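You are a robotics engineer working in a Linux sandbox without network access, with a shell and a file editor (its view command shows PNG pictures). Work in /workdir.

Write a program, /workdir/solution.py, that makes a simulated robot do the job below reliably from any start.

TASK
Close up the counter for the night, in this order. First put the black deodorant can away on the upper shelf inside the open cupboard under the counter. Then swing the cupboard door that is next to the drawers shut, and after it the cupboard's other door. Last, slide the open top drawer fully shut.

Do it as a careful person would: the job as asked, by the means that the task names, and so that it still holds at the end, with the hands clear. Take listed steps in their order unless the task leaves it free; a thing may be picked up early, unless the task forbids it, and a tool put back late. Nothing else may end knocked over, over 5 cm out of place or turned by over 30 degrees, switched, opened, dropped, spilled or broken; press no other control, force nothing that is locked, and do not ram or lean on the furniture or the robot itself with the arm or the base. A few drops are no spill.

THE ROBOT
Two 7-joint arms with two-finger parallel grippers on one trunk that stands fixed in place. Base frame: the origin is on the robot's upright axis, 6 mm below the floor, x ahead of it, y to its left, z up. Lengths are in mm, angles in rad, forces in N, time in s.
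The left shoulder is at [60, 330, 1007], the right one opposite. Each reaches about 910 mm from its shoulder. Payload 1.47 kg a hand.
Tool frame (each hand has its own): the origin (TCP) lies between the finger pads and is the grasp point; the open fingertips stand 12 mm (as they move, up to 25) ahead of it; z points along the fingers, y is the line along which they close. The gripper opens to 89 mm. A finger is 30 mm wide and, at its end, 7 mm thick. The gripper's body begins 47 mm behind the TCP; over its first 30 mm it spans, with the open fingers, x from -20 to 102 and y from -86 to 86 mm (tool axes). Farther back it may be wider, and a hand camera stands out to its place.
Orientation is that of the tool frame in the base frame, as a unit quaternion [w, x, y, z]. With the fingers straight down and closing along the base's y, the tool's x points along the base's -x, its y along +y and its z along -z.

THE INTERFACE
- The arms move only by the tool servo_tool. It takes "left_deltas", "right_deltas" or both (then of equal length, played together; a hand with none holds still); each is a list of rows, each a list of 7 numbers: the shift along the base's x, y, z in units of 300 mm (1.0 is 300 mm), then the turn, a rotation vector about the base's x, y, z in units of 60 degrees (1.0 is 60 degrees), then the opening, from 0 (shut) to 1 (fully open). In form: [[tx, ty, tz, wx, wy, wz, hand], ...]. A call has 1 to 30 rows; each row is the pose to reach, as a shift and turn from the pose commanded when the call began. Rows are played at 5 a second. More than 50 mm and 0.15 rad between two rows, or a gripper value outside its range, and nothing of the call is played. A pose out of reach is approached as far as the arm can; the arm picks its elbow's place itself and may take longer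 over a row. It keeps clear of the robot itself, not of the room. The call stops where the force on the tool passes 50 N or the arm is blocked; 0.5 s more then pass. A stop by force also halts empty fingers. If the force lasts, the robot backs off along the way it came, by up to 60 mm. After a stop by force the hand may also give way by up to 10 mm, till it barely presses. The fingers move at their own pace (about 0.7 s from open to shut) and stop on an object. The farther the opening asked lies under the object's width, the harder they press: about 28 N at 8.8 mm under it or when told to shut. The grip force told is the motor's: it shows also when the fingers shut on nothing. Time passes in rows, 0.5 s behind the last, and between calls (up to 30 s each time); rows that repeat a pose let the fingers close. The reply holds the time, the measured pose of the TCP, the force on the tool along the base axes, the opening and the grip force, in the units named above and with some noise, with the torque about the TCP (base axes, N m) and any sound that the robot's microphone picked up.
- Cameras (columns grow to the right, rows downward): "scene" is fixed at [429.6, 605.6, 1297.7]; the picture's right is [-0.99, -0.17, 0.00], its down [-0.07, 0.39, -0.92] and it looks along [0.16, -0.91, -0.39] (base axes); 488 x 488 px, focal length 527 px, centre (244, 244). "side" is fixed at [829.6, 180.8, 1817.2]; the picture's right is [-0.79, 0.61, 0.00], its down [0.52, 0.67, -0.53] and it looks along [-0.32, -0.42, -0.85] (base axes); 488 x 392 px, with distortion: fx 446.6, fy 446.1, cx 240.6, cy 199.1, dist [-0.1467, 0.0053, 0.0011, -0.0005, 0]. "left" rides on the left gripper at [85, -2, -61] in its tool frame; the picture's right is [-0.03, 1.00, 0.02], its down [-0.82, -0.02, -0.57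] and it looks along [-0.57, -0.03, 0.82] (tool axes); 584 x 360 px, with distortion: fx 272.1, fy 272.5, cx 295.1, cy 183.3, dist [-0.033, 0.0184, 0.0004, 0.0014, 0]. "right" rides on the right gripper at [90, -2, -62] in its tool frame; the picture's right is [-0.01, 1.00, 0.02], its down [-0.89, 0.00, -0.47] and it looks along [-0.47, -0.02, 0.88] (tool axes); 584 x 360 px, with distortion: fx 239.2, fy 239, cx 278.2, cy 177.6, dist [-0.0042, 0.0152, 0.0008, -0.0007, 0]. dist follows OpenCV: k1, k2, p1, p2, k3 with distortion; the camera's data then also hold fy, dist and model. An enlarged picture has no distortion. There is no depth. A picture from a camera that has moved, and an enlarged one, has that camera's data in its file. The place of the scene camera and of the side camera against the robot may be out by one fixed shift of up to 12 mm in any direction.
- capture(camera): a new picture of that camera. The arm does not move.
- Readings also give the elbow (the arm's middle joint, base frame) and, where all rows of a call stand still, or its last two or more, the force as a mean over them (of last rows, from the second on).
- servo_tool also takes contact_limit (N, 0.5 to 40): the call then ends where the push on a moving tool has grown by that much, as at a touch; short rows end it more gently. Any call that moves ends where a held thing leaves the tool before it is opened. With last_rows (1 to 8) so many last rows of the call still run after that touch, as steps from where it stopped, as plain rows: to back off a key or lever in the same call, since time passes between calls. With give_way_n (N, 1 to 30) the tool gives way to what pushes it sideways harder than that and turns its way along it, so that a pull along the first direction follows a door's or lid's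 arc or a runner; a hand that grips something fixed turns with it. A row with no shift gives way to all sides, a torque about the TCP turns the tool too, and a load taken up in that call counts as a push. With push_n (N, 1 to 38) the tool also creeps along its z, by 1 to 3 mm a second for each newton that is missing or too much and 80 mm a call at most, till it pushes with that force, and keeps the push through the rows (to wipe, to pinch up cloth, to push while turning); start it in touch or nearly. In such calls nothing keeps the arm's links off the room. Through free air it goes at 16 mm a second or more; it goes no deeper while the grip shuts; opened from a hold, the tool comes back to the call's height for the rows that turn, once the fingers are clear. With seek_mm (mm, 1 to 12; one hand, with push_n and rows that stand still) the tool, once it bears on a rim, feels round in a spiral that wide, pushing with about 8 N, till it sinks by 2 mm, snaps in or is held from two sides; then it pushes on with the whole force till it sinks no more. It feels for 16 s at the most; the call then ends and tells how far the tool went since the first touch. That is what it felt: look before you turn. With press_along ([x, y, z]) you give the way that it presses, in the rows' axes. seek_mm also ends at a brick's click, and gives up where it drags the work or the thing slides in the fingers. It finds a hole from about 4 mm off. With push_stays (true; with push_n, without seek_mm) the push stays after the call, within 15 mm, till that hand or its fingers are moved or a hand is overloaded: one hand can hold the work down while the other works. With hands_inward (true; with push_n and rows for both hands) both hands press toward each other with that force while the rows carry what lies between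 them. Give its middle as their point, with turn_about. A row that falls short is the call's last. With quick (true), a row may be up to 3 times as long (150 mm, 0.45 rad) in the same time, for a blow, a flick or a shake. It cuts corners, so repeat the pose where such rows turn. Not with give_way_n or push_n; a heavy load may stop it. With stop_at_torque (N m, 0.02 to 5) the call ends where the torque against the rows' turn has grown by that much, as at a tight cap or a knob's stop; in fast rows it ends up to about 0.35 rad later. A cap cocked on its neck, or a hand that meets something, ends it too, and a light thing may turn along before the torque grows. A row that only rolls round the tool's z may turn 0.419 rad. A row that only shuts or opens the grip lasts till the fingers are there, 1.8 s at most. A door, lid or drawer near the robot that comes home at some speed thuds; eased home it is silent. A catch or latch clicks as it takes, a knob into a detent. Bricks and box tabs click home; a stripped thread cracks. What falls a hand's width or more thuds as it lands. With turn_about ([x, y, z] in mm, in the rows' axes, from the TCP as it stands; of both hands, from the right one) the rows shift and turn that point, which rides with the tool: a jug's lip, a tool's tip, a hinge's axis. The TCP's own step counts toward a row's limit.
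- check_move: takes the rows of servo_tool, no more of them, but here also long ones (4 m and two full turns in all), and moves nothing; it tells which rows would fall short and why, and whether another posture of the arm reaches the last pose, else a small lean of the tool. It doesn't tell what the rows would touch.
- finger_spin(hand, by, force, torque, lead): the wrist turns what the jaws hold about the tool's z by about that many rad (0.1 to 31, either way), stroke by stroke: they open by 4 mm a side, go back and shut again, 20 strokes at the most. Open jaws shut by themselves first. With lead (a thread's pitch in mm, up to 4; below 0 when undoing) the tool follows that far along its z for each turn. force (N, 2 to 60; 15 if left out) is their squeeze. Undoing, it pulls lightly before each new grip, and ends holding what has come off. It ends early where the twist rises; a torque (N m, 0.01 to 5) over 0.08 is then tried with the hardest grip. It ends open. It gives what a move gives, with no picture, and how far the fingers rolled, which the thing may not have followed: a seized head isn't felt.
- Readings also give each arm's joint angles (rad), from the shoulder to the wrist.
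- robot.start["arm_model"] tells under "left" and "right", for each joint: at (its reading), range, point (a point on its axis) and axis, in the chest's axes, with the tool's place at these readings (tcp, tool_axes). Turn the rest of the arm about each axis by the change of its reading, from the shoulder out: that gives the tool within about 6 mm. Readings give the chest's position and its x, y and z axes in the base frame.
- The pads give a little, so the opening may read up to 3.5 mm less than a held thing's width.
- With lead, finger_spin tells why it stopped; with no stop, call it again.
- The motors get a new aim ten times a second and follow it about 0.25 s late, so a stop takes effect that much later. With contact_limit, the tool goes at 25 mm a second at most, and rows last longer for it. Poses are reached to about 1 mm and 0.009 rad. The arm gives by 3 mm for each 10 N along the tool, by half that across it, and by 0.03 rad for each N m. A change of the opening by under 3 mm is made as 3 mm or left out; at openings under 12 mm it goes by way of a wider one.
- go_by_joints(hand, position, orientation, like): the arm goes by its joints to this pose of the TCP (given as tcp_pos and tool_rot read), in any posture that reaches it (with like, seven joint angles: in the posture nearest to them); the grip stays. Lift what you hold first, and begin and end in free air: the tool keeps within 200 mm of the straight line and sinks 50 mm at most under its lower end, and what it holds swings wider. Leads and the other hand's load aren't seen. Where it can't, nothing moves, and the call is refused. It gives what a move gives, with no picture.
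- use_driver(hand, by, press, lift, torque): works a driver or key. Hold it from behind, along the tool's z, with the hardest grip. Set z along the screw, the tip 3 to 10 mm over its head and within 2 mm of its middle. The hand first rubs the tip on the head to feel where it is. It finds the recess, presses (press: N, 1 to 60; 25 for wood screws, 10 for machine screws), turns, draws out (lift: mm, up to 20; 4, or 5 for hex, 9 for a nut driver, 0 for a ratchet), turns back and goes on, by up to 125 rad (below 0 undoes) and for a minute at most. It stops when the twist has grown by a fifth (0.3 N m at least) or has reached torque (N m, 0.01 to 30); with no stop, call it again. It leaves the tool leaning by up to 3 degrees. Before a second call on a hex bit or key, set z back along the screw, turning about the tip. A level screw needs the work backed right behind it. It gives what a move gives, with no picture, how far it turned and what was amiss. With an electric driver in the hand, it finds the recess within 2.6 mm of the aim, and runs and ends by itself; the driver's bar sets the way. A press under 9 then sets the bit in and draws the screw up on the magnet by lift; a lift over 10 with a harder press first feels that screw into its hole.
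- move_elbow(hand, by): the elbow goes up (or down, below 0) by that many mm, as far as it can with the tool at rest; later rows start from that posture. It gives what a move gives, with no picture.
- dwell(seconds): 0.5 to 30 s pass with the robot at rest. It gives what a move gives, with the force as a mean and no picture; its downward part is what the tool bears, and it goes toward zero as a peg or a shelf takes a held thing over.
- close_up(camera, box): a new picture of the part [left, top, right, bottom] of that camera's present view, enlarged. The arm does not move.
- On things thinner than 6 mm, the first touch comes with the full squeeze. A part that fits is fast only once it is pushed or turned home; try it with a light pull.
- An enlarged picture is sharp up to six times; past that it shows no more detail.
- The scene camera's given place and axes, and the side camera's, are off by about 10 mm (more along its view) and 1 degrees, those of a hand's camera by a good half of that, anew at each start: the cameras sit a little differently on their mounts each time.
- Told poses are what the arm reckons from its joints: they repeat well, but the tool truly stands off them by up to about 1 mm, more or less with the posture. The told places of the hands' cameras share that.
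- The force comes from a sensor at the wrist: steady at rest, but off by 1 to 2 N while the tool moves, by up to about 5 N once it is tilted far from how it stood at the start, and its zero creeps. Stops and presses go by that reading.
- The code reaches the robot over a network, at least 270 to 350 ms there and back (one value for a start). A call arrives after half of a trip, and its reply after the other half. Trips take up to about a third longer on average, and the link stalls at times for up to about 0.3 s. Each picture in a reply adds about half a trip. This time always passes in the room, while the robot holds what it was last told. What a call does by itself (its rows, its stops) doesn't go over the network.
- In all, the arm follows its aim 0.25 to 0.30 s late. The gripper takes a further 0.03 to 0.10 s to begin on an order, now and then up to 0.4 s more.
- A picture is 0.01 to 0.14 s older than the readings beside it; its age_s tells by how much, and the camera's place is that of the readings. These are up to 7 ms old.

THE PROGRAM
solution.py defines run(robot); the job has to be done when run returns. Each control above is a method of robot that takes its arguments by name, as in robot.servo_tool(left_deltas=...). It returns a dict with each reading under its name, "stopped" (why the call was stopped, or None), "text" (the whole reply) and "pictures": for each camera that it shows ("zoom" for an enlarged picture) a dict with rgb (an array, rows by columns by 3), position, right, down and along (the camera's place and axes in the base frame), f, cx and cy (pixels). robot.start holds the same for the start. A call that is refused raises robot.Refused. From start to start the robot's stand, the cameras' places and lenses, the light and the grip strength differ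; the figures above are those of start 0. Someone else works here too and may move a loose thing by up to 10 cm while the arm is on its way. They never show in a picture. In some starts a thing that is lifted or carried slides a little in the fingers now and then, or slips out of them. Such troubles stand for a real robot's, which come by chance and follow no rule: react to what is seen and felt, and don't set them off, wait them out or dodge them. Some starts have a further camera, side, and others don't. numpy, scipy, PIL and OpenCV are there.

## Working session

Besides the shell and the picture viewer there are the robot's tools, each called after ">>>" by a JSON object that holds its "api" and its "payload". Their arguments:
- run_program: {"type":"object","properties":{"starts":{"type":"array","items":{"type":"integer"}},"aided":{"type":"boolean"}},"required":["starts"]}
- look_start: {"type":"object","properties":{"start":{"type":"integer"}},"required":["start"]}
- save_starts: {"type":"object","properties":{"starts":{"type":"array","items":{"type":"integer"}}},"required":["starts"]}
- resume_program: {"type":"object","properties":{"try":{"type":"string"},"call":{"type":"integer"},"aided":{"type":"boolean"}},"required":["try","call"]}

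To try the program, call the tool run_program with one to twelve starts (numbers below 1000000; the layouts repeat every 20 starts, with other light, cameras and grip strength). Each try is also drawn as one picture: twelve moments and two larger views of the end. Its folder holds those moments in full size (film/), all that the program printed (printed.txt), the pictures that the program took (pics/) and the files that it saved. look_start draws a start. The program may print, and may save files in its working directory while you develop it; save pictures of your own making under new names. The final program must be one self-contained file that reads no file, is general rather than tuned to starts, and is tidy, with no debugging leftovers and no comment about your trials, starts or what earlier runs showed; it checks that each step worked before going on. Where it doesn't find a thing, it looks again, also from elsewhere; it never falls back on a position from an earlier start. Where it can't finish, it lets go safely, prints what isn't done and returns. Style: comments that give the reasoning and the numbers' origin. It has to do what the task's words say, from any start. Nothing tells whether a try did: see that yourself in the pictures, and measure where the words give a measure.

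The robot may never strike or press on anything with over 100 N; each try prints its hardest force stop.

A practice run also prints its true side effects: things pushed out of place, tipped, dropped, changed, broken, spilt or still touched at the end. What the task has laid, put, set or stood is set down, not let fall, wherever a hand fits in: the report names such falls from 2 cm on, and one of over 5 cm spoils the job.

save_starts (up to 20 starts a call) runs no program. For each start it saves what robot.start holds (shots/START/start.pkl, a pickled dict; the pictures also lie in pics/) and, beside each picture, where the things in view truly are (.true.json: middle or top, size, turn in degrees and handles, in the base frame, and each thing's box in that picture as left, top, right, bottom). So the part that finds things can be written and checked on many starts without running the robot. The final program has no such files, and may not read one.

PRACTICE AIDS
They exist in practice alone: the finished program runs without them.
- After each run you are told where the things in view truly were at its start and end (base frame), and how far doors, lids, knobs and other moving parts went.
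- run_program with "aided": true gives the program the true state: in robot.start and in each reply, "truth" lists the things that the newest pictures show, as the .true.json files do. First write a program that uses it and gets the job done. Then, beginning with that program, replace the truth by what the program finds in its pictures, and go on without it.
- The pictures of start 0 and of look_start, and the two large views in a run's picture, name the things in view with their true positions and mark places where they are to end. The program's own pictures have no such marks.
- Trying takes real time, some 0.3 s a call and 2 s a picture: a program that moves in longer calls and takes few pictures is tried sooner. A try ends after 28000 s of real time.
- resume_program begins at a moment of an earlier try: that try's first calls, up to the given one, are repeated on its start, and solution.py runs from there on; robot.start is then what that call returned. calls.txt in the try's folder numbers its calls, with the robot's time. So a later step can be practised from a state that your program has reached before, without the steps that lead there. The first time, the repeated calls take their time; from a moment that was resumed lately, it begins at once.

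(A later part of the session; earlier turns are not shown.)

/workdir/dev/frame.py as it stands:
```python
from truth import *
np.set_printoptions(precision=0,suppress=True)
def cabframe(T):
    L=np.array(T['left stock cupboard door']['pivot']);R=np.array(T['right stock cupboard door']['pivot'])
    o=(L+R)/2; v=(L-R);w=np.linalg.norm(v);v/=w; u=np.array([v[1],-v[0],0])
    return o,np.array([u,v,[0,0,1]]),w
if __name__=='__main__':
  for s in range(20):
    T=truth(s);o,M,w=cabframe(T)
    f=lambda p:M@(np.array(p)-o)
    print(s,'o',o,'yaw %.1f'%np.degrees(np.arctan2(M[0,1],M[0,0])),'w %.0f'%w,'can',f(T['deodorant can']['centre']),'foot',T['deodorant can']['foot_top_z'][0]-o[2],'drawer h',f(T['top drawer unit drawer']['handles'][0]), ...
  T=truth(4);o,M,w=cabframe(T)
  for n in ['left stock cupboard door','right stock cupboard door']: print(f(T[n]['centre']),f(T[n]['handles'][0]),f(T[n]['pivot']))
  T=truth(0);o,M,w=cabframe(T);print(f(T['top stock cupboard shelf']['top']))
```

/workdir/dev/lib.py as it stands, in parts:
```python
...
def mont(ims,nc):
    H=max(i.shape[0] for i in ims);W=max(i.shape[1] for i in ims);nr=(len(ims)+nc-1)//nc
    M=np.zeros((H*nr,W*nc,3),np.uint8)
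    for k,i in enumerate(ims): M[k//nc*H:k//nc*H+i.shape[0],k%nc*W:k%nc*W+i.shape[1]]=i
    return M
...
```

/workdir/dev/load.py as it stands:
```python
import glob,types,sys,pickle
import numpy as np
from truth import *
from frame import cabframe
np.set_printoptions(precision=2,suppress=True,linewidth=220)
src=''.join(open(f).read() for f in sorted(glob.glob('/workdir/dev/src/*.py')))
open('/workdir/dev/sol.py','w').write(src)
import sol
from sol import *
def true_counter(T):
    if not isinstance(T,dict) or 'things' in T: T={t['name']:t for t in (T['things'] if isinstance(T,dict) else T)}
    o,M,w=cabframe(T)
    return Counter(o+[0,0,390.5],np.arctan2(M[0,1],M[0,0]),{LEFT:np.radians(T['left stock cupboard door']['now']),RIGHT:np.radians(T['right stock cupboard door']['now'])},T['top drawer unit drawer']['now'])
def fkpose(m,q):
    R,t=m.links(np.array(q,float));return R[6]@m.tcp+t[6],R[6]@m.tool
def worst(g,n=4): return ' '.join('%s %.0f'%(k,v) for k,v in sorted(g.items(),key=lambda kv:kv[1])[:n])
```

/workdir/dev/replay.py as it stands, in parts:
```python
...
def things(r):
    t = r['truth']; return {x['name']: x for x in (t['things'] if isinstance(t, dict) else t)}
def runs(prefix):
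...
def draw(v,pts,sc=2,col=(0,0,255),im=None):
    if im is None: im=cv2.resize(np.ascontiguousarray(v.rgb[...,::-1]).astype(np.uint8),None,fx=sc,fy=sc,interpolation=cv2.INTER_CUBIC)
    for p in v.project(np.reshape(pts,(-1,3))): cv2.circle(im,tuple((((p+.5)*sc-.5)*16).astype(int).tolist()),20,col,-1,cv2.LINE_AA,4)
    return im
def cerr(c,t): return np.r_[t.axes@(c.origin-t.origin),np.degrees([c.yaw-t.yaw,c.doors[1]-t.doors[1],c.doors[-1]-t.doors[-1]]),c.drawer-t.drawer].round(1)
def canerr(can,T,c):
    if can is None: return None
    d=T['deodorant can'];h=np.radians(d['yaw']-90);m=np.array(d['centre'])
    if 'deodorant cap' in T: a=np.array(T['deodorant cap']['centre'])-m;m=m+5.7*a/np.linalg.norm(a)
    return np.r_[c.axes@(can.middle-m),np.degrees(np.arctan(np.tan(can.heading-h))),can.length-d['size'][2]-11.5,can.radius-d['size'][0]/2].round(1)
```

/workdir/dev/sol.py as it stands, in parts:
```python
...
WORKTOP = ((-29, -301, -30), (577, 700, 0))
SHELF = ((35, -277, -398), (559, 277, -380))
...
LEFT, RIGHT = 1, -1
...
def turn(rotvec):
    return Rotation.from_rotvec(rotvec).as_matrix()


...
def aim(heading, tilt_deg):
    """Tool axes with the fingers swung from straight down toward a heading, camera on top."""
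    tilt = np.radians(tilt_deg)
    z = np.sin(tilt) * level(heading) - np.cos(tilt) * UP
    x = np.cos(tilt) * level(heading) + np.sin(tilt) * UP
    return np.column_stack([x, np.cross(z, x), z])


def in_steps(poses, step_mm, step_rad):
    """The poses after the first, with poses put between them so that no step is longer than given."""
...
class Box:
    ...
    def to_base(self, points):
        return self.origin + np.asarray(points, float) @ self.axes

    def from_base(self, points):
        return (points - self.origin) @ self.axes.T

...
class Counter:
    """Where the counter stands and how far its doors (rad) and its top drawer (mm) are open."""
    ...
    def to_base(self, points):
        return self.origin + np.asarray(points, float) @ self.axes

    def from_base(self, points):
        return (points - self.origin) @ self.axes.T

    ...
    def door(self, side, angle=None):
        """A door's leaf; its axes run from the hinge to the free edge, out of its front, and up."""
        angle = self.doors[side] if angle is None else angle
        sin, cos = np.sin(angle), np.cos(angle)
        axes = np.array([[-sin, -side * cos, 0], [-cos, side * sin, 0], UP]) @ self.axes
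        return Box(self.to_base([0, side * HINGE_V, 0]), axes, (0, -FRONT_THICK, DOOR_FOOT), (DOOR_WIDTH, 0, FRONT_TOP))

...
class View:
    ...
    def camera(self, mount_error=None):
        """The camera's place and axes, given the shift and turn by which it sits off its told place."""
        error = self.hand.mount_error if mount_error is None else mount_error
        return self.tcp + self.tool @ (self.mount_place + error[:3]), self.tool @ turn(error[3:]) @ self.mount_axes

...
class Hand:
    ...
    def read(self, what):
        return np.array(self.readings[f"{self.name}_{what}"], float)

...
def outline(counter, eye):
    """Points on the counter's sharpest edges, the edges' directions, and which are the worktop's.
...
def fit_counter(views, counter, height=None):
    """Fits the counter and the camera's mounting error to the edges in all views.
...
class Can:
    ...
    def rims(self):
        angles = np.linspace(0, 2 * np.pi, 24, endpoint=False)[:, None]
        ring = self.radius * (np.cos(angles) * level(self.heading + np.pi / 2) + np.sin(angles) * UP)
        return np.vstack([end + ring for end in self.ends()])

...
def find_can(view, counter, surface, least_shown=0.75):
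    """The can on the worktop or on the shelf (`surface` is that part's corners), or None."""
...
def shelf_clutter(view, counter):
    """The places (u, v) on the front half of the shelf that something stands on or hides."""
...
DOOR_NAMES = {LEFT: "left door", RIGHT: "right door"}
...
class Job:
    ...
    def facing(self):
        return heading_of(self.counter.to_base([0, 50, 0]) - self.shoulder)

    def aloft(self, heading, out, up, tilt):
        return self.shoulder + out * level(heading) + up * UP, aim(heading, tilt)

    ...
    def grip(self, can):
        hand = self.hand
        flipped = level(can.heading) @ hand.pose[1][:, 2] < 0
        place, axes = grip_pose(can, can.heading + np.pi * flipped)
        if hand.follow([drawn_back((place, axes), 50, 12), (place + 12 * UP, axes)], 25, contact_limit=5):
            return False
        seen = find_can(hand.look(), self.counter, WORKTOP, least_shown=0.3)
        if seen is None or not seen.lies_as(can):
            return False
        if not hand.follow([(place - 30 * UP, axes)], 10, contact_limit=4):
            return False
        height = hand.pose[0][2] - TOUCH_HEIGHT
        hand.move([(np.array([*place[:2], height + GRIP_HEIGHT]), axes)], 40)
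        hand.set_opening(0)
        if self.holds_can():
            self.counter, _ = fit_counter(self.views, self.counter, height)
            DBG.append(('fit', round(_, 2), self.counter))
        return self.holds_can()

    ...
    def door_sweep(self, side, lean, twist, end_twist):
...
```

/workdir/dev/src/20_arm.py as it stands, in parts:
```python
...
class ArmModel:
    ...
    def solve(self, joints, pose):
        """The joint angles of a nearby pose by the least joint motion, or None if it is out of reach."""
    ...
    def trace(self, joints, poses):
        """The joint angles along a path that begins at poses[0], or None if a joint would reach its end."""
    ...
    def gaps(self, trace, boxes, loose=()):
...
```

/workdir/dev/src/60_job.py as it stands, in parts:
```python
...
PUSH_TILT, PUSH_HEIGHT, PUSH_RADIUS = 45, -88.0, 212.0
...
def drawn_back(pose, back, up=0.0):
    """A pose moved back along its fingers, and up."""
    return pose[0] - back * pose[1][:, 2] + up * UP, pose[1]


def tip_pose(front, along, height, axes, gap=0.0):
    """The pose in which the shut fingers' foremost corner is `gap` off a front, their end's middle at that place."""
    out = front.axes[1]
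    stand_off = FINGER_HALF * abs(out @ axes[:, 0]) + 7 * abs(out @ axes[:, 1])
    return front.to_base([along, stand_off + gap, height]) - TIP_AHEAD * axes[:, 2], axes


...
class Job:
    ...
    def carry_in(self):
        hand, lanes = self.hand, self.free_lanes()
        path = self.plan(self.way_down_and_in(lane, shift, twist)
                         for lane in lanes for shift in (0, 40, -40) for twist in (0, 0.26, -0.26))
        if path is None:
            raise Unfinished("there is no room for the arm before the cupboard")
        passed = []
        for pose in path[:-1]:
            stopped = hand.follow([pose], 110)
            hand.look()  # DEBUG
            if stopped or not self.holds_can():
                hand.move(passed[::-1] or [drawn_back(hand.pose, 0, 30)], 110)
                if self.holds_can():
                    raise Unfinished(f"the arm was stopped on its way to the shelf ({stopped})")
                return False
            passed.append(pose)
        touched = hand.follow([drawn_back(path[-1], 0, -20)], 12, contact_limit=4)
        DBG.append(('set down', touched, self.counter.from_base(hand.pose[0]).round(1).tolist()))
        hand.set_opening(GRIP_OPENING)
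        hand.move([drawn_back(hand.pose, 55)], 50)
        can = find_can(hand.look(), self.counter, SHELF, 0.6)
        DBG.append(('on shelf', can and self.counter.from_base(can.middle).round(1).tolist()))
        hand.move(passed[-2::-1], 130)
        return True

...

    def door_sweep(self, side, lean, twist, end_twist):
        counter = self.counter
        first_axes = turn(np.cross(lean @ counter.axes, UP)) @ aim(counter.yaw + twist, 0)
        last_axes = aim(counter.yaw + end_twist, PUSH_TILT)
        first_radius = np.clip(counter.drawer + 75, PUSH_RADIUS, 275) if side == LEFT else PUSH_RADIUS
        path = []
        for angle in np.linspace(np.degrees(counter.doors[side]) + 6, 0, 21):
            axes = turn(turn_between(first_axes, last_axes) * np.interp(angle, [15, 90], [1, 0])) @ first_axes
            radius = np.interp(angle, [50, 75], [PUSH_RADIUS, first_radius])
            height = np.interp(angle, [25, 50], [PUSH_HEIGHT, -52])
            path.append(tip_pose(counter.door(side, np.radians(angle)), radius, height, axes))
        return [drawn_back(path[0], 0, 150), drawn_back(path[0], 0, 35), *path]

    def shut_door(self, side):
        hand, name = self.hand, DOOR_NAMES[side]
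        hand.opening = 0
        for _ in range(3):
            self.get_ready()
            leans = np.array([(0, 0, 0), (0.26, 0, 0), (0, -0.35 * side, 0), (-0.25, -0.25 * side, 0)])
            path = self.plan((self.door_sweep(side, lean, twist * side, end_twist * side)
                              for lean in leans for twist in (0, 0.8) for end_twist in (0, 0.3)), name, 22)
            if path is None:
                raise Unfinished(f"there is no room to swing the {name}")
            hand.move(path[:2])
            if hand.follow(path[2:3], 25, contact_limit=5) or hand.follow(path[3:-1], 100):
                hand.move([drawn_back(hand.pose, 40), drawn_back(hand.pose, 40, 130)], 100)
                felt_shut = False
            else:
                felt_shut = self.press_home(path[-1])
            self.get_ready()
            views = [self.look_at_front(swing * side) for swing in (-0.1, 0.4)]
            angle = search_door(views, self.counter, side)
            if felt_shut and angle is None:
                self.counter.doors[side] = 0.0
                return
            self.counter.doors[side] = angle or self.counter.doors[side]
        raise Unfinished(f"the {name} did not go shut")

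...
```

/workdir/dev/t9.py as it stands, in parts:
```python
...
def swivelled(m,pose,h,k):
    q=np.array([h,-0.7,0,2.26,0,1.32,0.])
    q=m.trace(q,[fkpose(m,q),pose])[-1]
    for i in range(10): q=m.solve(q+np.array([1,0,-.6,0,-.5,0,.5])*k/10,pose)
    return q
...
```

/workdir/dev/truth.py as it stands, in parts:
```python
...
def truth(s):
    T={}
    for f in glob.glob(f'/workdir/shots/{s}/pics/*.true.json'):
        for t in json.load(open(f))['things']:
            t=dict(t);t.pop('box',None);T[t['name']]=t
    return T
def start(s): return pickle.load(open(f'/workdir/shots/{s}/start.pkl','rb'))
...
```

>>> {"api": "run_program", "payload": {"starts": [60,61,64,68], "aided": true}}

```text
start 60: the program ran to its end; ended at 143 s after 74 calls; force stops 0; side effects: none; picture: runs/008_start60/film.png
truly, at the start (base frame, mm): deodorant can middle [704.0, -535.0, 929.0], turned 51.0 degrees; top stock cupboard shelf top [751.0, -702.0, 526.0], turned -129.0 degrees; left stock cupboard door middle [584.0, -197.0, 517.0], turned to 90.0 degrees (shut 0.0, open 108.0); right stock cupboard door middle [216.0, -654.0, 517.0], turned to 93.5 degrees (shut 0.0, open 108.0); top drawer unit drawer middle [878.0, -163.0, 787.0], slid to 150.0 (shut 0.0, open 475.0); measuring jug middle [511.0, -756.0, 978.0], turned -149.0 degrees; deodorant cap middle [741.0, -566.0, 929.0], turned 51.0 degrees
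truly, at the end (base frame, mm): deodorant can middle [668.0, -520.0, 549.0], turned 51.0 degrees; top stock cupboard shelf top [751.0, -702.0, 526.0], turned -129.0 degrees; left stock cupboard door middle [619.0, -405.0, 517.0], turned to -0.0 degrees (shut 0.0, open 108.0); right stock cupboard door middle [216.0, -654.0, 517.0], turned to 93.5 degrees (shut 0.0, open 108.0); top drawer unit drawer middle [878.0, -163.0, 787.0], slid to 150.0 (shut 0.0, open 475.0); measuring jug middle [511.0, -756.0, 978.0], turned -149.0 degrees
truly, parts that move: left stock cupboard door turns from 0 (shut) to 108 (open) degrees: 90 at the start, -0 to 90 on the way, -0 at the end; right stock cupboard door turns from 0 (shut) to 108 (open) degrees: 93.5 at the start, 93.5 to 93.5 on the way, 93.5 at the end; top drawer unit drawer slides from 0 (shut) to 475 (open) mm: 150 at the start, 150 to 150 on the way, 150 at the end; second drawer unit drawer slides from 0 (shut) to 475 (open) mm: -0 at the start, -0 to -0 on the way, -0 at the end; third drawer unit drawer slides from 0 (shut) to 475 (open) mm: 0 at the start, 0 to 0 on the way, 0 at the end
Stopped: there is no room to swing the right door. Not done: shut the other door; shut the top drawer.

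start 61: the program ran to its end; ended at 233 s after 120 calls; force stops 0; side effects: none; picture: runs/008_start61/film.png
truly, at the start (base frame, mm): deodorant can middle [689.0, -84.0, 916.0], turned 96.0 degrees; left stock cupboard door middle [369.0, 64.0, 504.0], turned to 87.2 degrees (shut 0.0, open 108.0); right stock cupboard door middle [430.0, -495.0, 504.0], turned to 86.8 degrees (shut 0.0, open 108.0); top drawer unit drawer middle [551.0, 303.0, 774.0], slid to 150.0 (shut 0.0, open 475.0); lid middle [651.0, 344.0, 1122.0], turned -94.0 degrees; orange juice bottle middle [651.0, 344.0, 1010.0], turned -94.0 degrees; drink can middle [600.0, 431.0, 949.0], turned -105.0 degrees
truly, at the end (base frame, mm): deodorant can middle [656.0, -122.0, 536.0], turned 96.0 degrees; left stock cupboard door middle [539.0, -51.0, 504.0], turned to -0.0 degrees (shut 0.0, open 108.0); right stock cupboard door middle [571.0, -347.0, 504.0], turned to -0.0 degrees (shut 0.0, open 108.0); top drawer unit drawer middle [700.0, 319.0, 774.0], slid to -0.0 (shut 0.0, open 475.0); lid middle [651.0, 344.0, 1122.0], turned -94.0 degrees; drink can middle [600.0, 431.0, 949.0], turned -105.0 degrees; orange juice bottle middle [651.0, 344.0, 1010.0], turned -94.0 degrees
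truly, parts that move: left stock cupboard door turns from 0 (shut) to 108 (open) degrees: 87.2 at the start, -0 to 87.2 on the way, -0 at the end; right stock cupboard door turns from 0 (shut) to 108 (open) degrees: 86.8 at the start, -0 to 86.8 on the way, -0 at the end; top drawer unit drawer slides from 0 (shut) to 475 (open) mm: 150 at the start, -0 to 150 on the way, -0 at the end; second drawer unit drawer slides from 0 (shut) to 475 (open) mm: -0 at the start, -0 to -0 on the way, -0 at the end; third drawer unit drawer slides from 0 (shut) to 475 (open) mm: 0 at the start, 0 to 0 on the way, 0 at the end
Done: the can is on the upper shelf, and both doors and the drawer are shut.

start 64: the program ran to its end; ended at 110 s after 56 calls; force stops 0; side effects: none; picture: runs/008_start64/film.png
truly, at the start (base frame, mm): deodorant can middle [576.0, -693.0, 919.0], turned 51.0 degrees; top stock cupboard shelf top [623.0, -859.0, 515.0], turned -129.0 degrees; left stock cupboard door middle [455.0, -355.0, 506.0], turned to 90.0 degrees (shut 0.0, open 108.0); right stock cupboard door middle [95.0, -806.0, 506.0], turned to 90.0 degrees (shut 0.0, open 108.0); top drawer unit drawer middle [738.0, -311.0, 776.0], slid to 163.8 (shut 0.0, open 475.0); deodorant cap middle [614.0, -723.0, 919.0], turned 51.0 degrees
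truly, at the end (base frame, mm): deodorant can middle [557.0, -658.0, 539.0], turned 51.0 degrees; top stock cupboard shelf top [623.0, -859.0, 515.0], turned -129.0 degrees; left stock cupboard door middle [455.0, -355.0, 506.0], turned to 90.0 degrees (shut 0.0, open 108.0); right stock cupboard door middle [95.0, -806.0, 506.0], turned to 90.0 degrees (shut 0.0, open 108.0); top drawer unit drawer middle [738.0, -311.0, 776.0], slid to 163.8 (shut 0.0, open 475.0)
truly, parts that move: left stock cupboard door turns from 0 (shut) to 108 (open) degrees: 90 at the start, 90 to 90 on the way, 90 at the end; right stock cupboard door turns from 0 (shut) to 108 (open) degrees: 90 at the start, 90 to 90 on the way, 90 at the end; top drawer unit drawer slides from 0 (shut) to 475 (open) mm: 163.8 at the start, 163.8 to 163.8 on the way, 163.8 at the end; second drawer unit drawer slides from 0 (shut) to 475 (open) mm: -0 at the start, -0 to -0 on the way, -0 at the end; third drawer unit drawer slides from 0 (shut) to 475 (open) mm: 0 at the start, 0 to 0 on the way, 0 at the end
Stopped: there is no room to swing the left door. Not done: shut the door next to the drawers; shut the other door; shut the top drawer.

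start 68: the program ran to its end; ended at 198 s after 98 calls; force stops 0; side effects: none; picture: runs/008_start68/film.png
truly, at the start (base frame, mm): deodorant can middle [672.0, -317.0, 926.0], turned 84.0 degrees; top stock cupboard shelf top [800.0, -432.0, 522.0], turned -96.0 degrees; left stock cupboard door middle [389.0, -116.0, 513.0], turned to 82.2 degrees (shut 0.0, open 108.0); right stock cupboard door middle [329.0, -651.0, 513.0], turned to 82.7 degrees (shut 0.0, open 108.0); top drawer unit drawer middle [607.0, 92.0, 783.0], slid to 161.9 (shut 0.0, open 475.0); lid middle [725.0, 109.0, 1131.0], turned -106.0 degrees
truly, at the end (base frame, mm): deodorant can middle [672.0, -317.0, 926.0], turned 84.0 degrees; top stock cupboard shelf top [800.0, -432.0, 522.0], turned -96.0 degrees; left stock cupboard door middle [389.0, -116.0, 513.0], turned to 82.2 degrees (shut 0.0, open 108.0); right stock cupboard door middle [329.0, -651.0, 513.0], turned to 82.7 degrees (shut 0.0, open 108.0); top drawer unit drawer middle [607.0, 92.0, 783.0], slid to 161.9 (shut 0.0, open 475.0); deodorant cap middle [721.0, -323.0, 926.0], turned 84.0 degrees; measuring jug middle [613.0, -552.0, 975.0], turned -107.0 degrees; orange juice bottle middle [725.0, 109.0, 1019.0], turned -106.0 degrees; lid middle [725.0, 109.0, 1131.0], turned -106.0 degrees; shampoo cap middle [626.0, -543.0, 653.0], turned -115.0 degrees
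truly, parts that move: left stock cupboard door turns from 0 (shut) to 108 (open) degrees: 82.2 at the start, 82.2 to 82.2 on the way, 82.2 at the end; right stock cupboard door turns from 0 (shut) to 108 (open) degrees: 82.7 at the start, 82.7 to 82.7 on the way, 82.7 at the end; top drawer unit drawer slides from 0 (shut) to 475 (open) mm: 161.9 at the start, 161.9 to 161.9 on the way, 161.9 at the end
Stopped: the can did not stay in the fingers. Not done: put the can on the upper shelf; shut the door next to the drawers; shut the other door; shut the top drawer.
```

```bash
cd /workdir/dev && cat > dbg.py <<'E'
from replay import *
import sys,re
kinds=sys.argv[2].split(',') if len(sys.argv)>2 else None
for f in sorted(glob.glob(f'/workdir/runs/{sys.argv[1]}*/dbg.pkl')):
    D=pickle.load(open(f,'rb'));L=pickle.load(open(f.replace('dbg','log'),'rb'));T={}
    for n,k,r in L[:30]:
        if 'truth' in r: T.update(things(r))
    t=true_counter(T) if T else None;o=[]
    for i,(n,k,r) in enumerate(L):
        if r.get('stopped') and 'contact_limit' not in k: D.append((i,('STOP',r['stopped'][:60])))
        m=re.findall(r'heard: (\w+)',r.get('text',''))
        if m: D.append((i,('heard',m[0])))
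    for i,d in sorted(D,key=lambda x:x[0]):
        if kinds and d[0] not in kinds: continue
        if d[0]=='fit': c=d[2];d=(d[0],d[1],cerr(Counter(c['origin'],c['yaw'],c['doors'],c['drawer']),t)[:7 if c['drawer'] else 4].tolist() if t else '')
        if d[0]=='can': d=('can',d[1][:2])
        o.append(f'{i}:'+re.sub(r"np\.\w+\(([^)]*)\)",r"\1",' '.join(map(str,d))).replace(', ',',').replace("'",''))
    print(f.split('/')[-2][9:],'|',' '.join(o))
E
python3 dbg.py 008
```

```text
60 | 0:path 71 (0,((71,head),0.13)) 8:fit 0.93 [3.6,-2.1,-17.5,0.0] 12:door 0.97 0.15 12:door 0.8 0.18 12:drawer 0.89 0.34 15:path 86 (0,((86,self),0.1)) 17:fit 0.96 [-0.3,0.2,-1.0,0.0,0.1,-0.3,0.8] 22:can [2.2,3.0] 27:path 54 (0,((54,worktop),0.11)) 29:can [1.0,1.3] 31:can [0.9,13.2] 34:fit 0.96 [-0.8,-0.7,1.2,-0.1,0.0,-0.3,0.7] 36:lanes [149.0,122.0,175.0,95.0,68.0,41.0,202.0,15.0,2.0,1.0,0.0] 36:path 36 (0,((36,worktop),0.15)) 49:set down stopped in row 18 (right hand): the force on the tool changed by as much as was asked; the commanded pose now lies on the rows line,as far along as the tool got [110.1,90.0,-350.2] 52:can [0.7,1.0] 52:on shelf [125.1,90.8,-357.1] 56:path 20 (4,((20,worktop),0.2)) 59:heard click 61:press 15 True -1.0 71:door 0.13 0.09 74:path 0 None
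61 | 0:path 126 (0,((126,head),0.09)) 8:fit 1.0 [2.3,-1.2,-12.0,0.2] 12:door 0.96 0.22 12:door 0.95 0.11 12:drawer 0.76 0.43 15:path 97 (0,((97,self),0.1)) 17:fit 0.89 [-0.9,1.3,-0.6,0.0,0.0,-0.3,0.9] 22:can [2.2,2.4] 27:path 54 (0,((54,worktop),0.12)) 29:can [0.9,1.3] 31:can [2.1,3.4] 35:can [2.3,2.4] 40:path 54 (0,((54,worktop),0.11)) 42:can [0.9,1.3] 44:can [1.3,3.4] 47:fit 0.89 [-1.2,0.9,0.7,0.0,-0.0,-0.3,0.8] 49:lanes [82.0,111.0,53.0,90.0,60.0,31.0,26.0,7.0,2.0,2.0,2.0] 49:path 31 (0,((31,worktop),0.15)) 62:set down stopped in row 17 (right hand): the force on the tool changed by as much as was asked; the commanded pose now lies on the rows line,as far along as the tool got [110.1,59.3,-348.2] 65:can [0.0,0.8] 65:on shelf [-483.9,-278.3,-356.7] 69:path 13 (8,((20,worktop),0.34)) 72:heard click 74:press 15 True -1.6 84:door 0.24 0.15 87:path 20 (10,((20,worktop),0.18)) 90:heard click 92:press 15 True -1.6 102:door 0.21 0.13 105:path 6 (1,((6,worktop),0.14)) 110:press 15 True -2.8 110:heard click 120:drawer 0.24 0.13
64 | 0:path 65 (0,((65,head),0.1)) 8:fit 0.88 [-2.9,8.8,14.9,0.6] 12:door 0.92 0.19 12:door 0.48 0.26 12:drawer 0.98 0.35 15:path 103 (0,((103,self),0.1)) 17:fit 0.9 [0.7,0.2,3.2,0.2,0.0,-0.2,0.4] 22:can [1.7,1.8] 27:path 54 (0,((54,worktop),0.1)) 29:can [0.7,1.5] 31:can [2.3,6.4] 34:fit 0.9 [0.7,0.1,3.2,0.2,0.0,-0.2,0.4] 36:lanes [102.0,75.0,128.0,48.0,20.0,2.0,155.0,2.0,0.0,0.0,0.0] 36:path 32 (1,((32,worktop),0.15)) 49:set down stopped in row 18 (right hand): the force on the tool changed by as much as was asked; the commanded pose now lies on the rows line,as far along as the tool got [110.9,120.3,-349.5] 52:can [0.9,0.9] 52:on shelf [127.7,113.8,-357.2] 56:path 0 None
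68 | 0:path 65 (0,((65,head),0.1)) 8:fit 0.93 [17.2,-2.7,-13.2,0.5] 12:door 0.91 0.13 12:door 0.9 0.17 12:drawer 0.99 0.42 15:path 93 (0,((93,self),0.1)) 17:fit 0.84 [3.3,5.0,-11.9,0.6,0.6,-0.1,0.8] 22:can [1.6,2.1] 27:path 54 (0,((54,worktop),0.11)) 29:can [0.5,1.2] 31:can [2.4,3.2] 35:can [1.5,2.1] 40:path 54 (0,((54,worktop),0.11)) 42:can [0.8,1.3] 44:can [2.5,3.3] 48:can [1.7,2.4] 53:path 54 (0,((54,worktop),0.11)) 55:can [0.8,1.4] 57:can [2.5,3.2] 61:can [1.6,2.4] 66:path 54 (0,((54,worktop),0.11)) 68:can [0.6,1.2] 70:can [1.7,2.5] 74:can [1.6,2.1] 79:path 54 (0,((54,worktop),0.11)) 81:can [0.7,1.3] 83:can [1.7,2.4] 87:can [1.6,2.3] 92:path 54 (0,((54,worktop),0.11)) 94:can [0.6,1.2] 96:can [2.4,3.2]
```

```bash
cd /workdir/dev && sed -i "s/DBG.append(('set down', touched/DBG.append(('set down', bool(touched)/" src/60_job.py && cat >> replay.py <<'E'
def fitted(name,hand,V):
    D=pickle.load(open(f'/workdir/runs/{name}/dbg.pkl','rb'));i,c=[(i,d[2]) for i,d in D if d[0]=='fit' and d[2]['drawer']][0]
    W=[v for v in V if v.call<=i]
    return fit_counter(W,Counter(c['origin'],c['yaw'],c['doors'],c['drawer']))[0],W
E
cat > t16.py <<'E'
from replay import *
ims=[]
for name,hand,V,L in runs('008'):
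    c,W=fitted(name,hand,V);t=true_counter(V[3].T);print(name,cerr(c,t),hand.mount_error*[1,1,1,57,57,57])
    cl=shelf_clutter(W[-1],c);im=draw(W[-1],c.to_base(np.c_[cl,np.full(len(cl),-380)])[::3],1)
    ims.append(draw(W[-1],outline(c,c.from_base(W[-1].camera()[0]))[0],1,(0,255,0),im))
    for k in (31,65 if '61' in name else 52 if '68' not in name else 29):
        v=[v for v in V if v.call==k][0];can=find_can(v,c,WORKTOP if k<40 else SHELF,0.3);print(canerr(can,v.T,t));ims.append(draw(v,can.rims() if can else [],1))
cv2.imwrite('/workdir/out/a.png',lib.mont(ims,3))
E
python3 t16.py
```

```text
008_start60 [-0.3  0.2 -1.   0.   0.1 -0.3  0.8] [-4.03  4.23  2.   -0.21  0.02 -0.17]
[ 1.2  0.7 -1.5 -0.5 -0.5 -0.5]
[ 1.4  0.8 -1.6  0.2  0.4 -0.6]
008_start61 [-0.9  1.3 -0.6  0.   0.  -0.3  0.9] [ 3.7   2.2  -3.49 -0.36 -0.14 -0.64]
[-16.1   1.3  -0.1  -0.5  28.9   0.5]
[-603.7 -350.6    0.2  -46.8    3.5    0.8]
008_start64 [ 0.7  0.1  3.1  0.2  0.  -0.2  0.4] [-2.07 -0.1   3.33 -0.37  0.26  0.2 ]
[  7.1  -1.5   4.5   0.4 -20.1   2.4]
[ 2.2 -1.3  1.4  0.9  0.3 -0.7]
008_start68 [  3.3   4.8 -11.9   0.6   0.6  -0.1   0.8] [ 1.39  0.69 -9.74 -0.06 -1.02 -0.12]
[ 17.3   3.1  -9.2  -1.2 -27.3   2.2]
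[  5.3   3.  -11.8   0.4  -0.7  -0.4]
```

View /workdir/out/a.png

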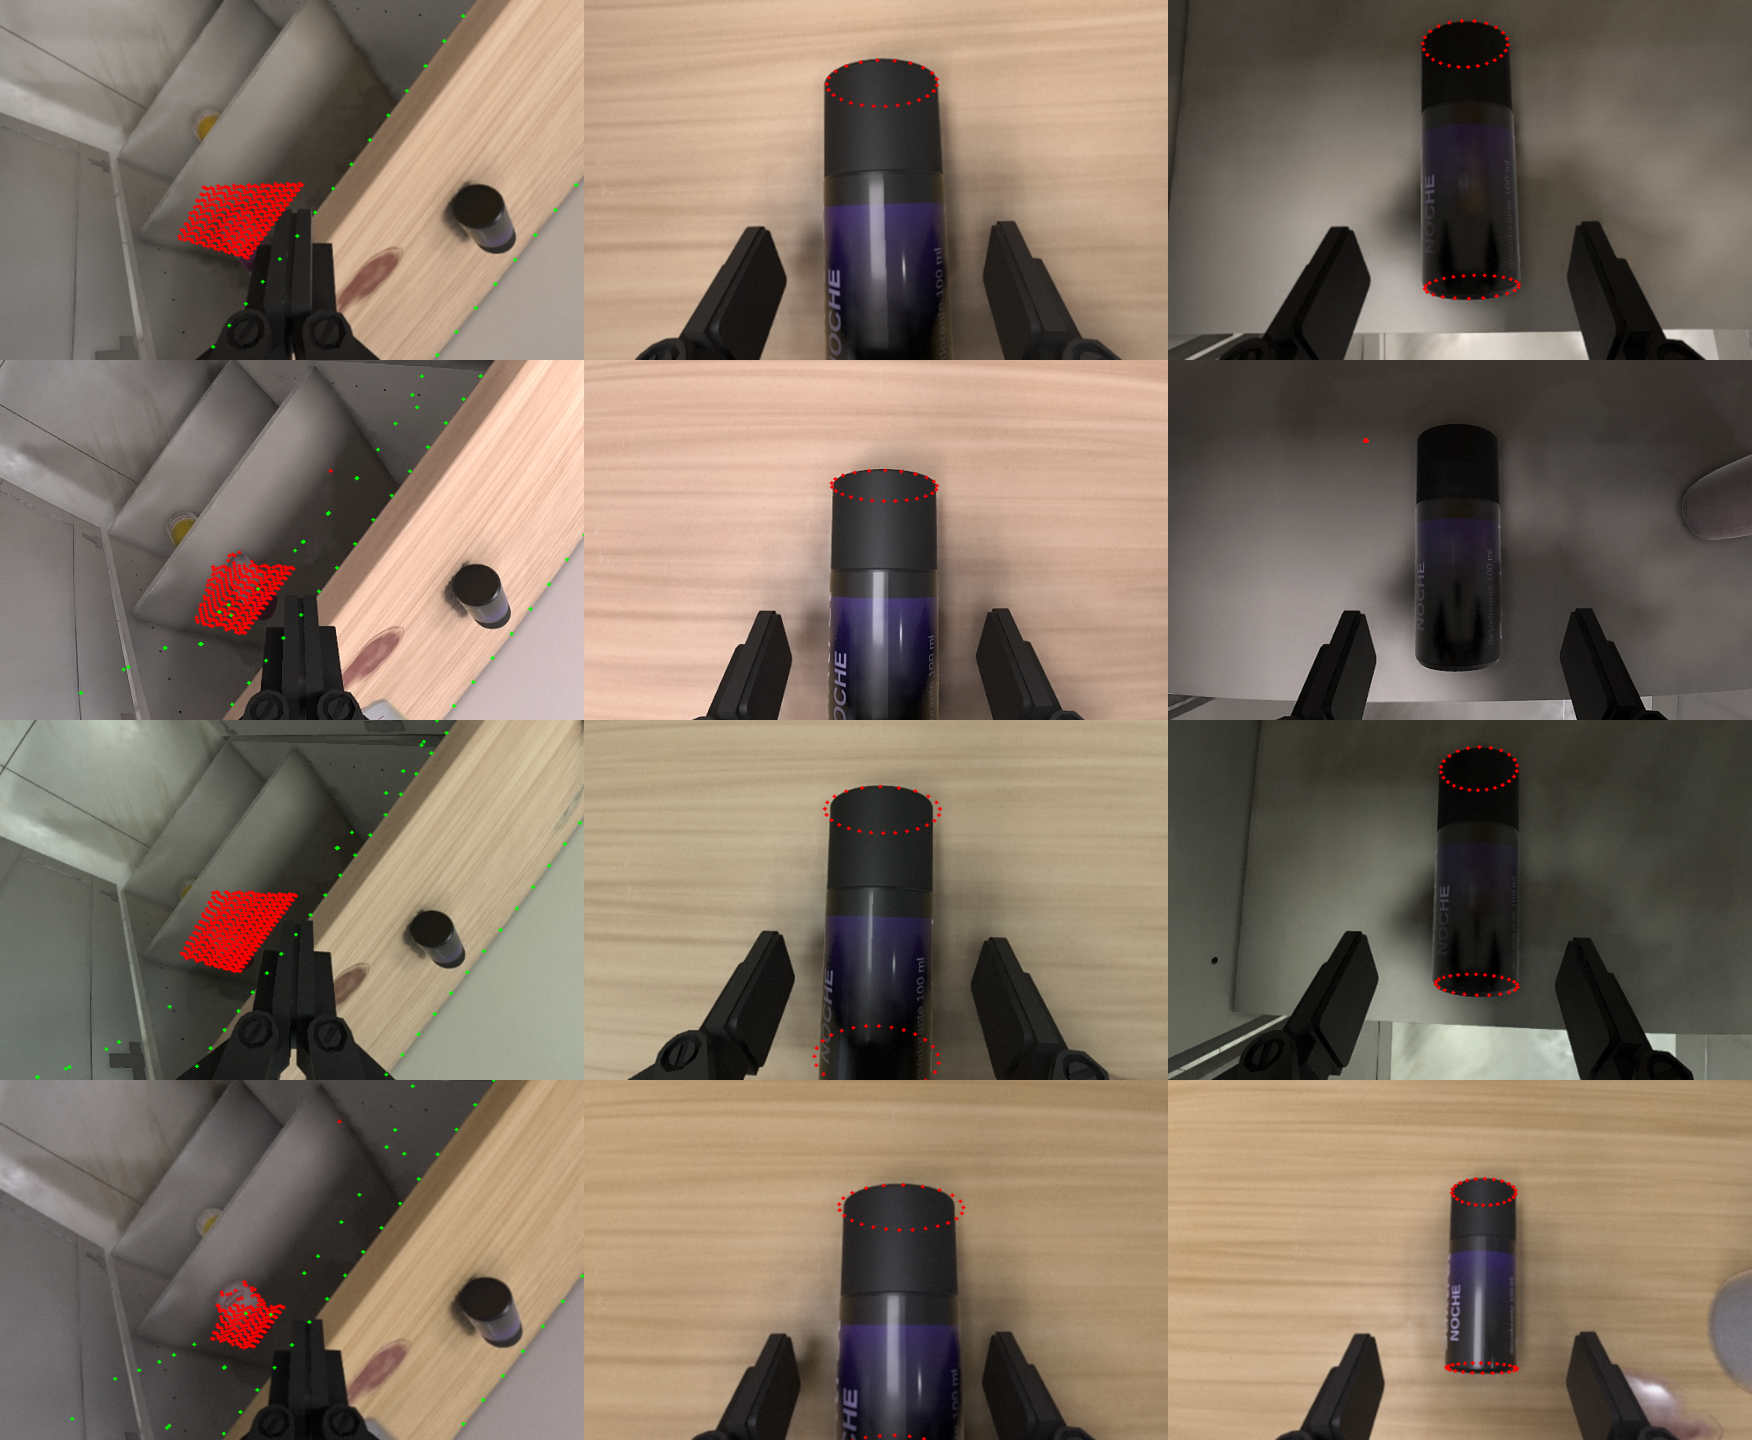

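```bash
cd /workdir/dev && python3 - <<'E'
from load import *
rows=[]
for s in range(40):
    p=start(s)['pictures']['right'];rows.append((p.get('model'),p['rgb'].shape[:2],round(p['f']),np.round(p.get('dist'),2).tolist()[:2],p['dist'][4]))
for r in sorted(rows,key=lambda r:r[3])[::4]: print(r)
print(set((r[0],r[1],r[4]) for r in rows),min(r[2] for r in rows),max(r[2] for r in rows),min(r[3][1] for r in rows))
E
cat > t17.py <<'E'
from replay import *
from t9 import swivelled
def mkjob(s,k=0):
    j=Job(types.SimpleNamespace(start=start(s)));j.counter=true_counter(truth(s));h=j.facing();rd=j.aloft(h,330,150,15)
    setpose(j,swivelled(j.hand.model,rd,h,k));return j
def setpose(j,q):
    p,R=fkpose(j.hand.model,q);j.hand.readings={'right_tcp_pos':p,'right_tool_rot':np.roll(Rotation.from_matrix(R).as_quat(),1),'right_joint angles':q,'right_gripper_width':0}
def why(j,path,name):
    m=j.hand.model;q=j.hand.joints;tr=[];st=in_steps([j.hand.pose,*path],25,0.1)
    for i,p in enumerate(st):
        q=m.solve(q,p)
        if q is None: return f'noik{i}/{len(st)}'
        bad=np.where((q<m.range[:,0]+.1)|(q>m.range[:,1]-.1))[0]
        if len(bad): return f'q{bad[0]+1}@{i}/{len(st)}'
        tr.append(q)
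    parts={n:b for n,b in j.counter.parts().items() if n not in(name,name+' handle')}
    g=[m.gaps([q],parts) for q in tr];i=int(np.argmin([min(x.values()) for x in g]))
    return worst(g[i],1)+f'@{i}/{len(st)} j%.2f'%np.abs(np.diff(tr,axis=0)).max()
if __name__=='__main__':
  leans = np.array([(0, 0, 0), (0.26, 0, 0), (0, -0.35 , 0), (-0.25, -0.25 , 0)])
  for s,side in((0,-1),(4,1),(4,-1),(1,1),(1,-1),(7,1)):
    j=mkjob(s)
    if side<0: j.counter.doors[1]=0
    print(s,side,' | '.join(why(j,j.door_sweep(side,l*[1,side,1],tw*side,0),DOOR_NAMES[side]) for l in leans for tw in(0,.8)))
E
python3 t17.py
```

```text
('radial', (360, 584), 295, [-0.07, 0.02], np.float64(0.0))
('radial', (360, 584), 304, [-0.06, 0.0], np.float64(0.0))
('radial', (360, 584), 273, [-0.06, 0.02], np.float64(0.0))
('radial', (360, 584), 276, [-0.05, 0.0], np.float64(0.0))
('radial', (360, 584), 245, [-0.05, 0.03], np.float64(0.0))
('radial', (360, 584), 290, [-0.03, -0.01], np.float64(0.0))
('radial', (360, 584), 252, [-0.03, 0.01], np.float64(0.0))
('radial', (360, 584), 270, [-0.02, 0.01], np.float64(0.0))
('radial', (360, 584), 285, [-0.01, 0.01], np.float64(0.0))
('radial', (360, 584), 288, [0.0, 0.01], np.float64(0.0))
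{('radial', (360, 584), np.float64(0.0))} 231 304 -0.02
0 -1 q4@28/41 | q4@29/42 | q4@26/42 | q4@26/42 | q4@30/42 | q4@31/42 | q4@32/42 | q4@33/42
4 1 q4@29/40 | q4@28/41 | q4@26/41 | q4@25/41 | q4@31/41 | q4@31/41 | q4@33/41 | q4@32/41
4 -1 worktop 20@43/44 j0.25 | worktop 20@43/44 j0.27 | worktop 20@43/44 j0.23 | worktop 20@43/44 j0.22 | worktop 20@43/44 j0.26 | worktop 20@44/45 j0.31 | worktop 20@43/44 j0.34 | worktop 20@43/44 j0.36
1 1 worktop 20@40/41 j0.38 | self 15@36/42 j0.41 | mast 6@37/41 j0.26 | mast 4@37/42 j0.35 | worktop 20@41/42 j0.28 | worktop 20@41/42 j0.32 | worktop 20@41/42 j0.34 | drawer 12@21/42 j0.42
1 -1 q4@32/42 | q4@32/42 | q4@29/42 | q4@28/42 | worktop 20@41/42 j0.51 | worktop 20@41/42 j0.28 | worktop 20@41/42 j0.62 | worktop 20@41/42 j0.19
7 1 self -9@37/42 j0.24 | self -15@37/42 j0.25 | self -12@37/42 j0.20 | self -13@36/42 j0.21 | mast -9@39/42 j0.39 | self 2@38/42 j0.34 | worktop 20@41/42 j0.57 | self -6@38/42 j0.34
```

```bash
cd /workdir/dev && python3 - <<'E'
p='/workdir/dev/src/60_job.py';s=open(p).read()
a=s.index('    def door_sweep');b=s.index('    def shut_door')
s=s[:a]+'''    def door_sweep(self, side, lean, twist, end_twist):
        counter = self.counter
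        first_radius = np.clip(counter.drawer + 75, PUSH_RADIUS, 275) if side == LEFT else PUSH_RADIUS
        path = []
        for angle in np.linspace(np.degrees(counter.doors[side]) + 6, 0, 21):
            wide = np.interp(angle, [25, 90], [0, 1])
            near = np.interp(angle, [0, 25], [1, 0])
            axes = (turn(-side * lean * wide * counter.axes[0])
                    @ aim(counter.yaw + side * (end_twist + wide * (twist - end_twist)), near * PUSH_TILT))
            radius = np.interp(angle, [50, 75], [PUSH_RADIUS, first_radius])
            height = np.interp(near, [0, 1], [-54, PUSH_HEIGHT])
            path.append(tip_pose(counter.door(side, np.radians(angle)), radius, height, axes))
        return [drawn_back(path[0], 0, 150), drawn_back(path[0], 0, 35), *path]

'''+s[b:]
open(p,'w').write(s)
E
cat > t18.py <<'E'
from t17 import *
for tilt,hgt in((36,-90),(40,-88)):
  sol.PUSH_TILT,sol.PUSH_HEIGHT=tilt,hgt;print(tilt)
  for s in(0,4,7,8,13,15):
   for side in(1,-1):
    j=mkjob(s)
    if side<0: j.counter.doors[1]=0
    print(s,side,' | '.join(why(j,j.door_sweep(side,l,tw,e),DOOR_NAMES[side]).replace('worktop','w') for l,tw,e in[(0,0,0),(0,0,.35),(0,0,-.35),(0,.8,0),(.3,0,0)]))
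E
python3 t18.py
```

```text
36
0 1 w 12@47/48 j0.23 | w -9@47/48 j0.63 | w -9@47/48 j0.14 | w 12@47/48 j0.24 | w 12@47/48 j0.23
0 -1 w 12@46/47 j0.75 | w -9@46/47 j0.26 | w -9@46/47 j0.53 | w 12@46/47 j0.78 | w 12@46/47 j0.74
4 1 w 12@45/46 j0.97 | w -9@45/46 j0.42 | w -9@45/46 j0.41 | w 12@45/46 j0.95 | w 12@45/46 j0.98
4 -1 w 12@48/49 j0.39 | w -9@48/49 j0.12 | w -9@48/49 j0.21 | w 12@48/49 j0.37 | w 12@48/49 j0.41
7 1 w 12@46/47 j0.37 | w -9@46/47 j1.23 | w -9@46/47 j0.19 | w 12@46/47 j0.34 | w 12@46/47 j0.40
7 -1 w 12@47/48 j0.51 | w -9@47/48 j0.41 | w -9@47/48 j0.28 | w 12@48/49 j0.41 | w 12@48/49 j0.49
8 1 self 1@44/45 j0.44 | w -9@44/45 j0.60 | w -9@44/45 j0.28 | self 2@44/45 j0.48 | self 1@44/45 j0.44
8 -1 w 12@47/48 j0.34 | w -9@47/48 j0.79 | w -9@47/48 j0.24 | w 12@47/48 j0.41 | w 12@47/48 j0.32
13 1 w 12@46/47 j0.36 | w -9@46/47 j0.95 | w -9@46/47 j0.19 | w 12@46/47 j0.34 | w 12@46/47 j0.39
13 -1 w 12@46/47 j0.47 | w -9@46/47 j0.35 | w -9@46/47 j0.25 | w 12@46/47 j0.36 | w 12@46/47 j0.46
15 1 w 12@48/49 j0.15 | w -9@48/49 j0.31 | w -9@48/49 j0.13 | w 12@49/50 j0.16 | noik16/50
15 -1 w 12@44/45 j0.34 | w -9@44/45 j0.18 | w -9@44/45 j0.48 | w 12@45/46 j0.35 | w 12@44/45 j0.33
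40
0 1 w 16@47/48 j0.26 | w -6@47/48 j0.63 | w -6@47/48 j0.15 | w 16@47/48 j0.26 | w 16@47/48 j0.26
0 -1 w 16@46/47 j0.79 | w -6@46/47 j0.29 | w -6@46/47 j0.48 | w 16@46/47 j0.84 | w 16@46/47 j0.79
4 1 w 16@45/46 j0.66 | w -5@45/46 j0.46 | w -6@45/46 j0.46 | self 14@43/46 j0.86 | w 16@45/46 j0.62
4 -1 w 16@48/49 j0.45 | w -6@48/49 j0.30 | w -6@48/49 j0.23 | w 16@48/49 j0.42 | w 16@48/49 j0.52
7 1 w 16@46/47 j0.43 | w -6@46/47 j0.45 | w -6@46/47 j0.21 | w 16@46/47 j0.39 | w 16@46/47 j0.47
7 -1 w 16@47/48 j0.43 | w -5@47/48 j0.45 | w -6@47/48 j0.28 | w 16@48/49 j0.36 | w 16@48/49 j0.42
8 1 self -4@43/45 j0.43 | w -5@44/45 j0.86 | w -6@44/45 j0.26 | self -3@43/45 j0.42 | self -4@43/45 j0.43
8 -1 w 16@47/48 j0.34 | w -5@47/48 j1.05 | w -6@47/48 j0.21 | w 16@47/48 j0.40 | w 16@47/48 j0.31
13 1 w 16@46/47 j0.39 | w -6@46/47 j1.01 | w -6@46/47 j0.21 | w 16@46/47 j0.37 | w 16@46/47 j0.42
13 -1 w 16@46/47 j0.53 | w -6@46/47 j0.39 | w -6@46/47 j0.25 | w 16@46/47 j0.38 | w 16@46/47 j0.51
15 1 w 16@48/49 j0.17 | w -6@48/49 j0.33 | w -6@48/49 j0.13 | w 16@49/50 j0.18 | noik16/50
15 -1 w 16@44/45 j0.37 | w -6@44/45 j0.20 | w -6@44/45 j0.51 | w 16@45/46 j0.38 | w 16@44/45 j0.37
```

```bash
cd /workdir/dev && python3 - <<'E'
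p='/workdir/dev/src/60_job.py';s=open(p).read()
s=s.replace("def door_sweep(self, side, lean, twist, end_twist):","def door_sweep(self, side, lean, twist, end_lean):")
s=s.replace('''            axes = (turn(-side * lean * wide * counter.axes[0])
                    @ aim(counter.yaw + side * (end_twist + wide * (twist - end_twist)), near * PUSH_TILT))''','''            axes = (turn(-side * (end_lean + wide * (lean - end_lean)) * counter.axes[0])
                    @ aim(counter.yaw + side * wide * twist, near * PUSH_TILT))''')
open(p,'w').write(s)
E
cat > t18.py <<'E'
from t17 import *
sol.PUSH_TILT,sol.PUSH_HEIGHT=42,-82
for s in(0,4,7,8,13,15):
   for side in(1,-1):
    o=[]
    for k,e in[(-.9,0),(-.5,0),(.5,0),(.9,0),(0,.35),(0,-.35)]:
      j=mkjob(s,k)
      if side<0: j.counter.doors[1]=0
      o.append(why(j,j.door_sweep(side,0,0,e),DOOR_NAMES[side]).replace('worktop','w'))
    print(s,side,' | '.join(o))
j=mkjob(4,0);print(j.hand.model.trace(j.hand.joints,[j.hand.pose,*j.door_sweep(1,0,0,0)])[-16::2],j.hand.model.range.T)
E
python3 t18.py
```

```text
0 1 w 17@36/48 j0.20 | w 17@36/48 j0.41 | w 17@36/48 j0.27 | w 17@36/48 j0.28 | w 12@36/48 j0.14 | q5@47/48
0 -1 self 8@45/47 j0.72 | self 5@45/47 j0.55 | w 17@35/47 j0.78 | w 17@35/47 j0.16 | w 11@36/47 j0.33 | w 11@36/47 j0.22
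4 1 w 17@34/46 j0.17 | w 17@34/46 j0.50 | w 17@34/46 j1.22 | w 17@34/46 j1.21 | w 12@34/46 j0.28 | w 12@34/46 j0.28
4 -1 w 17@37/49 j0.39 | w 17@37/49 j0.40 | w 17@37/49 j0.22 | w 17@37/49 j0.15 | w 12@37/49 j0.17 | q5@48/49
7 1 mast -42@21/47 j0.18 | self 14@45/47 j0.17 | w 17@35/47 j0.34 | w 17@35/47 j0.30 | w 12@35/47 j0.16 | q5@45/47
7 -1 w 17@36/48 j0.65 | w 17@37/48 j0.18 | w 17@36/48 j0.75 | w 17@36/48 j0.17 | w 11@37/48 j0.21 | w 11@37/48 j0.29
8 1 mast -16@19/45 j0.16 | w 17@32/45 j0.19 | w 17@33/45 j1.01 | w 17@32/45 j0.60 | w 11@33/45 j0.26 | w 11@33/45 j0.34
8 -1 w 17@35/48 j0.44 | w 17@36/48 j0.61 | w 17@35/48 j0.37 | w 17@36/48 j0.14 | w 12@36/48 j0.22 | w 12@36/48 j0.39
13 1 mast -15@46/47 j0.18 | self 16@44/47 j0.16 | w 17@35/47 j0.33 | w 17@35/47 j0.30 | w 12@35/47 j0.16 | q5@45/47
13 -1 w 17@34/47 j0.72 | w 17@35/47 j0.18 | w 17@34/47 j0.77 | w 17@34/47 j0.14 | w 12@35/47 j0.18 | w 12@35/47 j0.24
15 1 mast -16@48/49 j0.14 | w 17@37/49 j0.22 | w 17@37/49 j0.19 | w 17@37/49 j0.13 | w 12@37/49 j0.13 | w 12@37/49 j0.50
15 -1 self 15@42/45 j0.20 | w 17@33/45 j0.49 | w 17@33/45 j0.33 | w 17@33/45 j0.15 | w 12@34/45 j0.40 | w 12@34/45 j0.17
[[-0.73 -0.37  0.4   2.7   0.2   0.8   0.18]
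 [-0.79 -0.31  0.36  2.65  0.15  0.78  0.13]
 [-0.84 -0.22  0.33  2.58  0.1   0.77  0.09]
 [-0.85 -0.2   0.31  2.61  0.08  0.63  0.06]
 [-0.86 -0.21  0.31  2.7   0.09  0.41  0.05]
 [-0.88 -0.18  0.31  2.77  0.07  0.16  0.05]
 [-1.11 -0.1   0.51  2.83 -0.03 -0.12  0.13]
 [-1.52  0.13  1.07  2.81  0.54 -0.46 -0.38]] [[-3.05 -2.02 -3.05 -0.05 -3.05 -1.66 -3.05]
 [ 3.05  2.06  3.05  3.16  3.05  3.11  3.05]]
```

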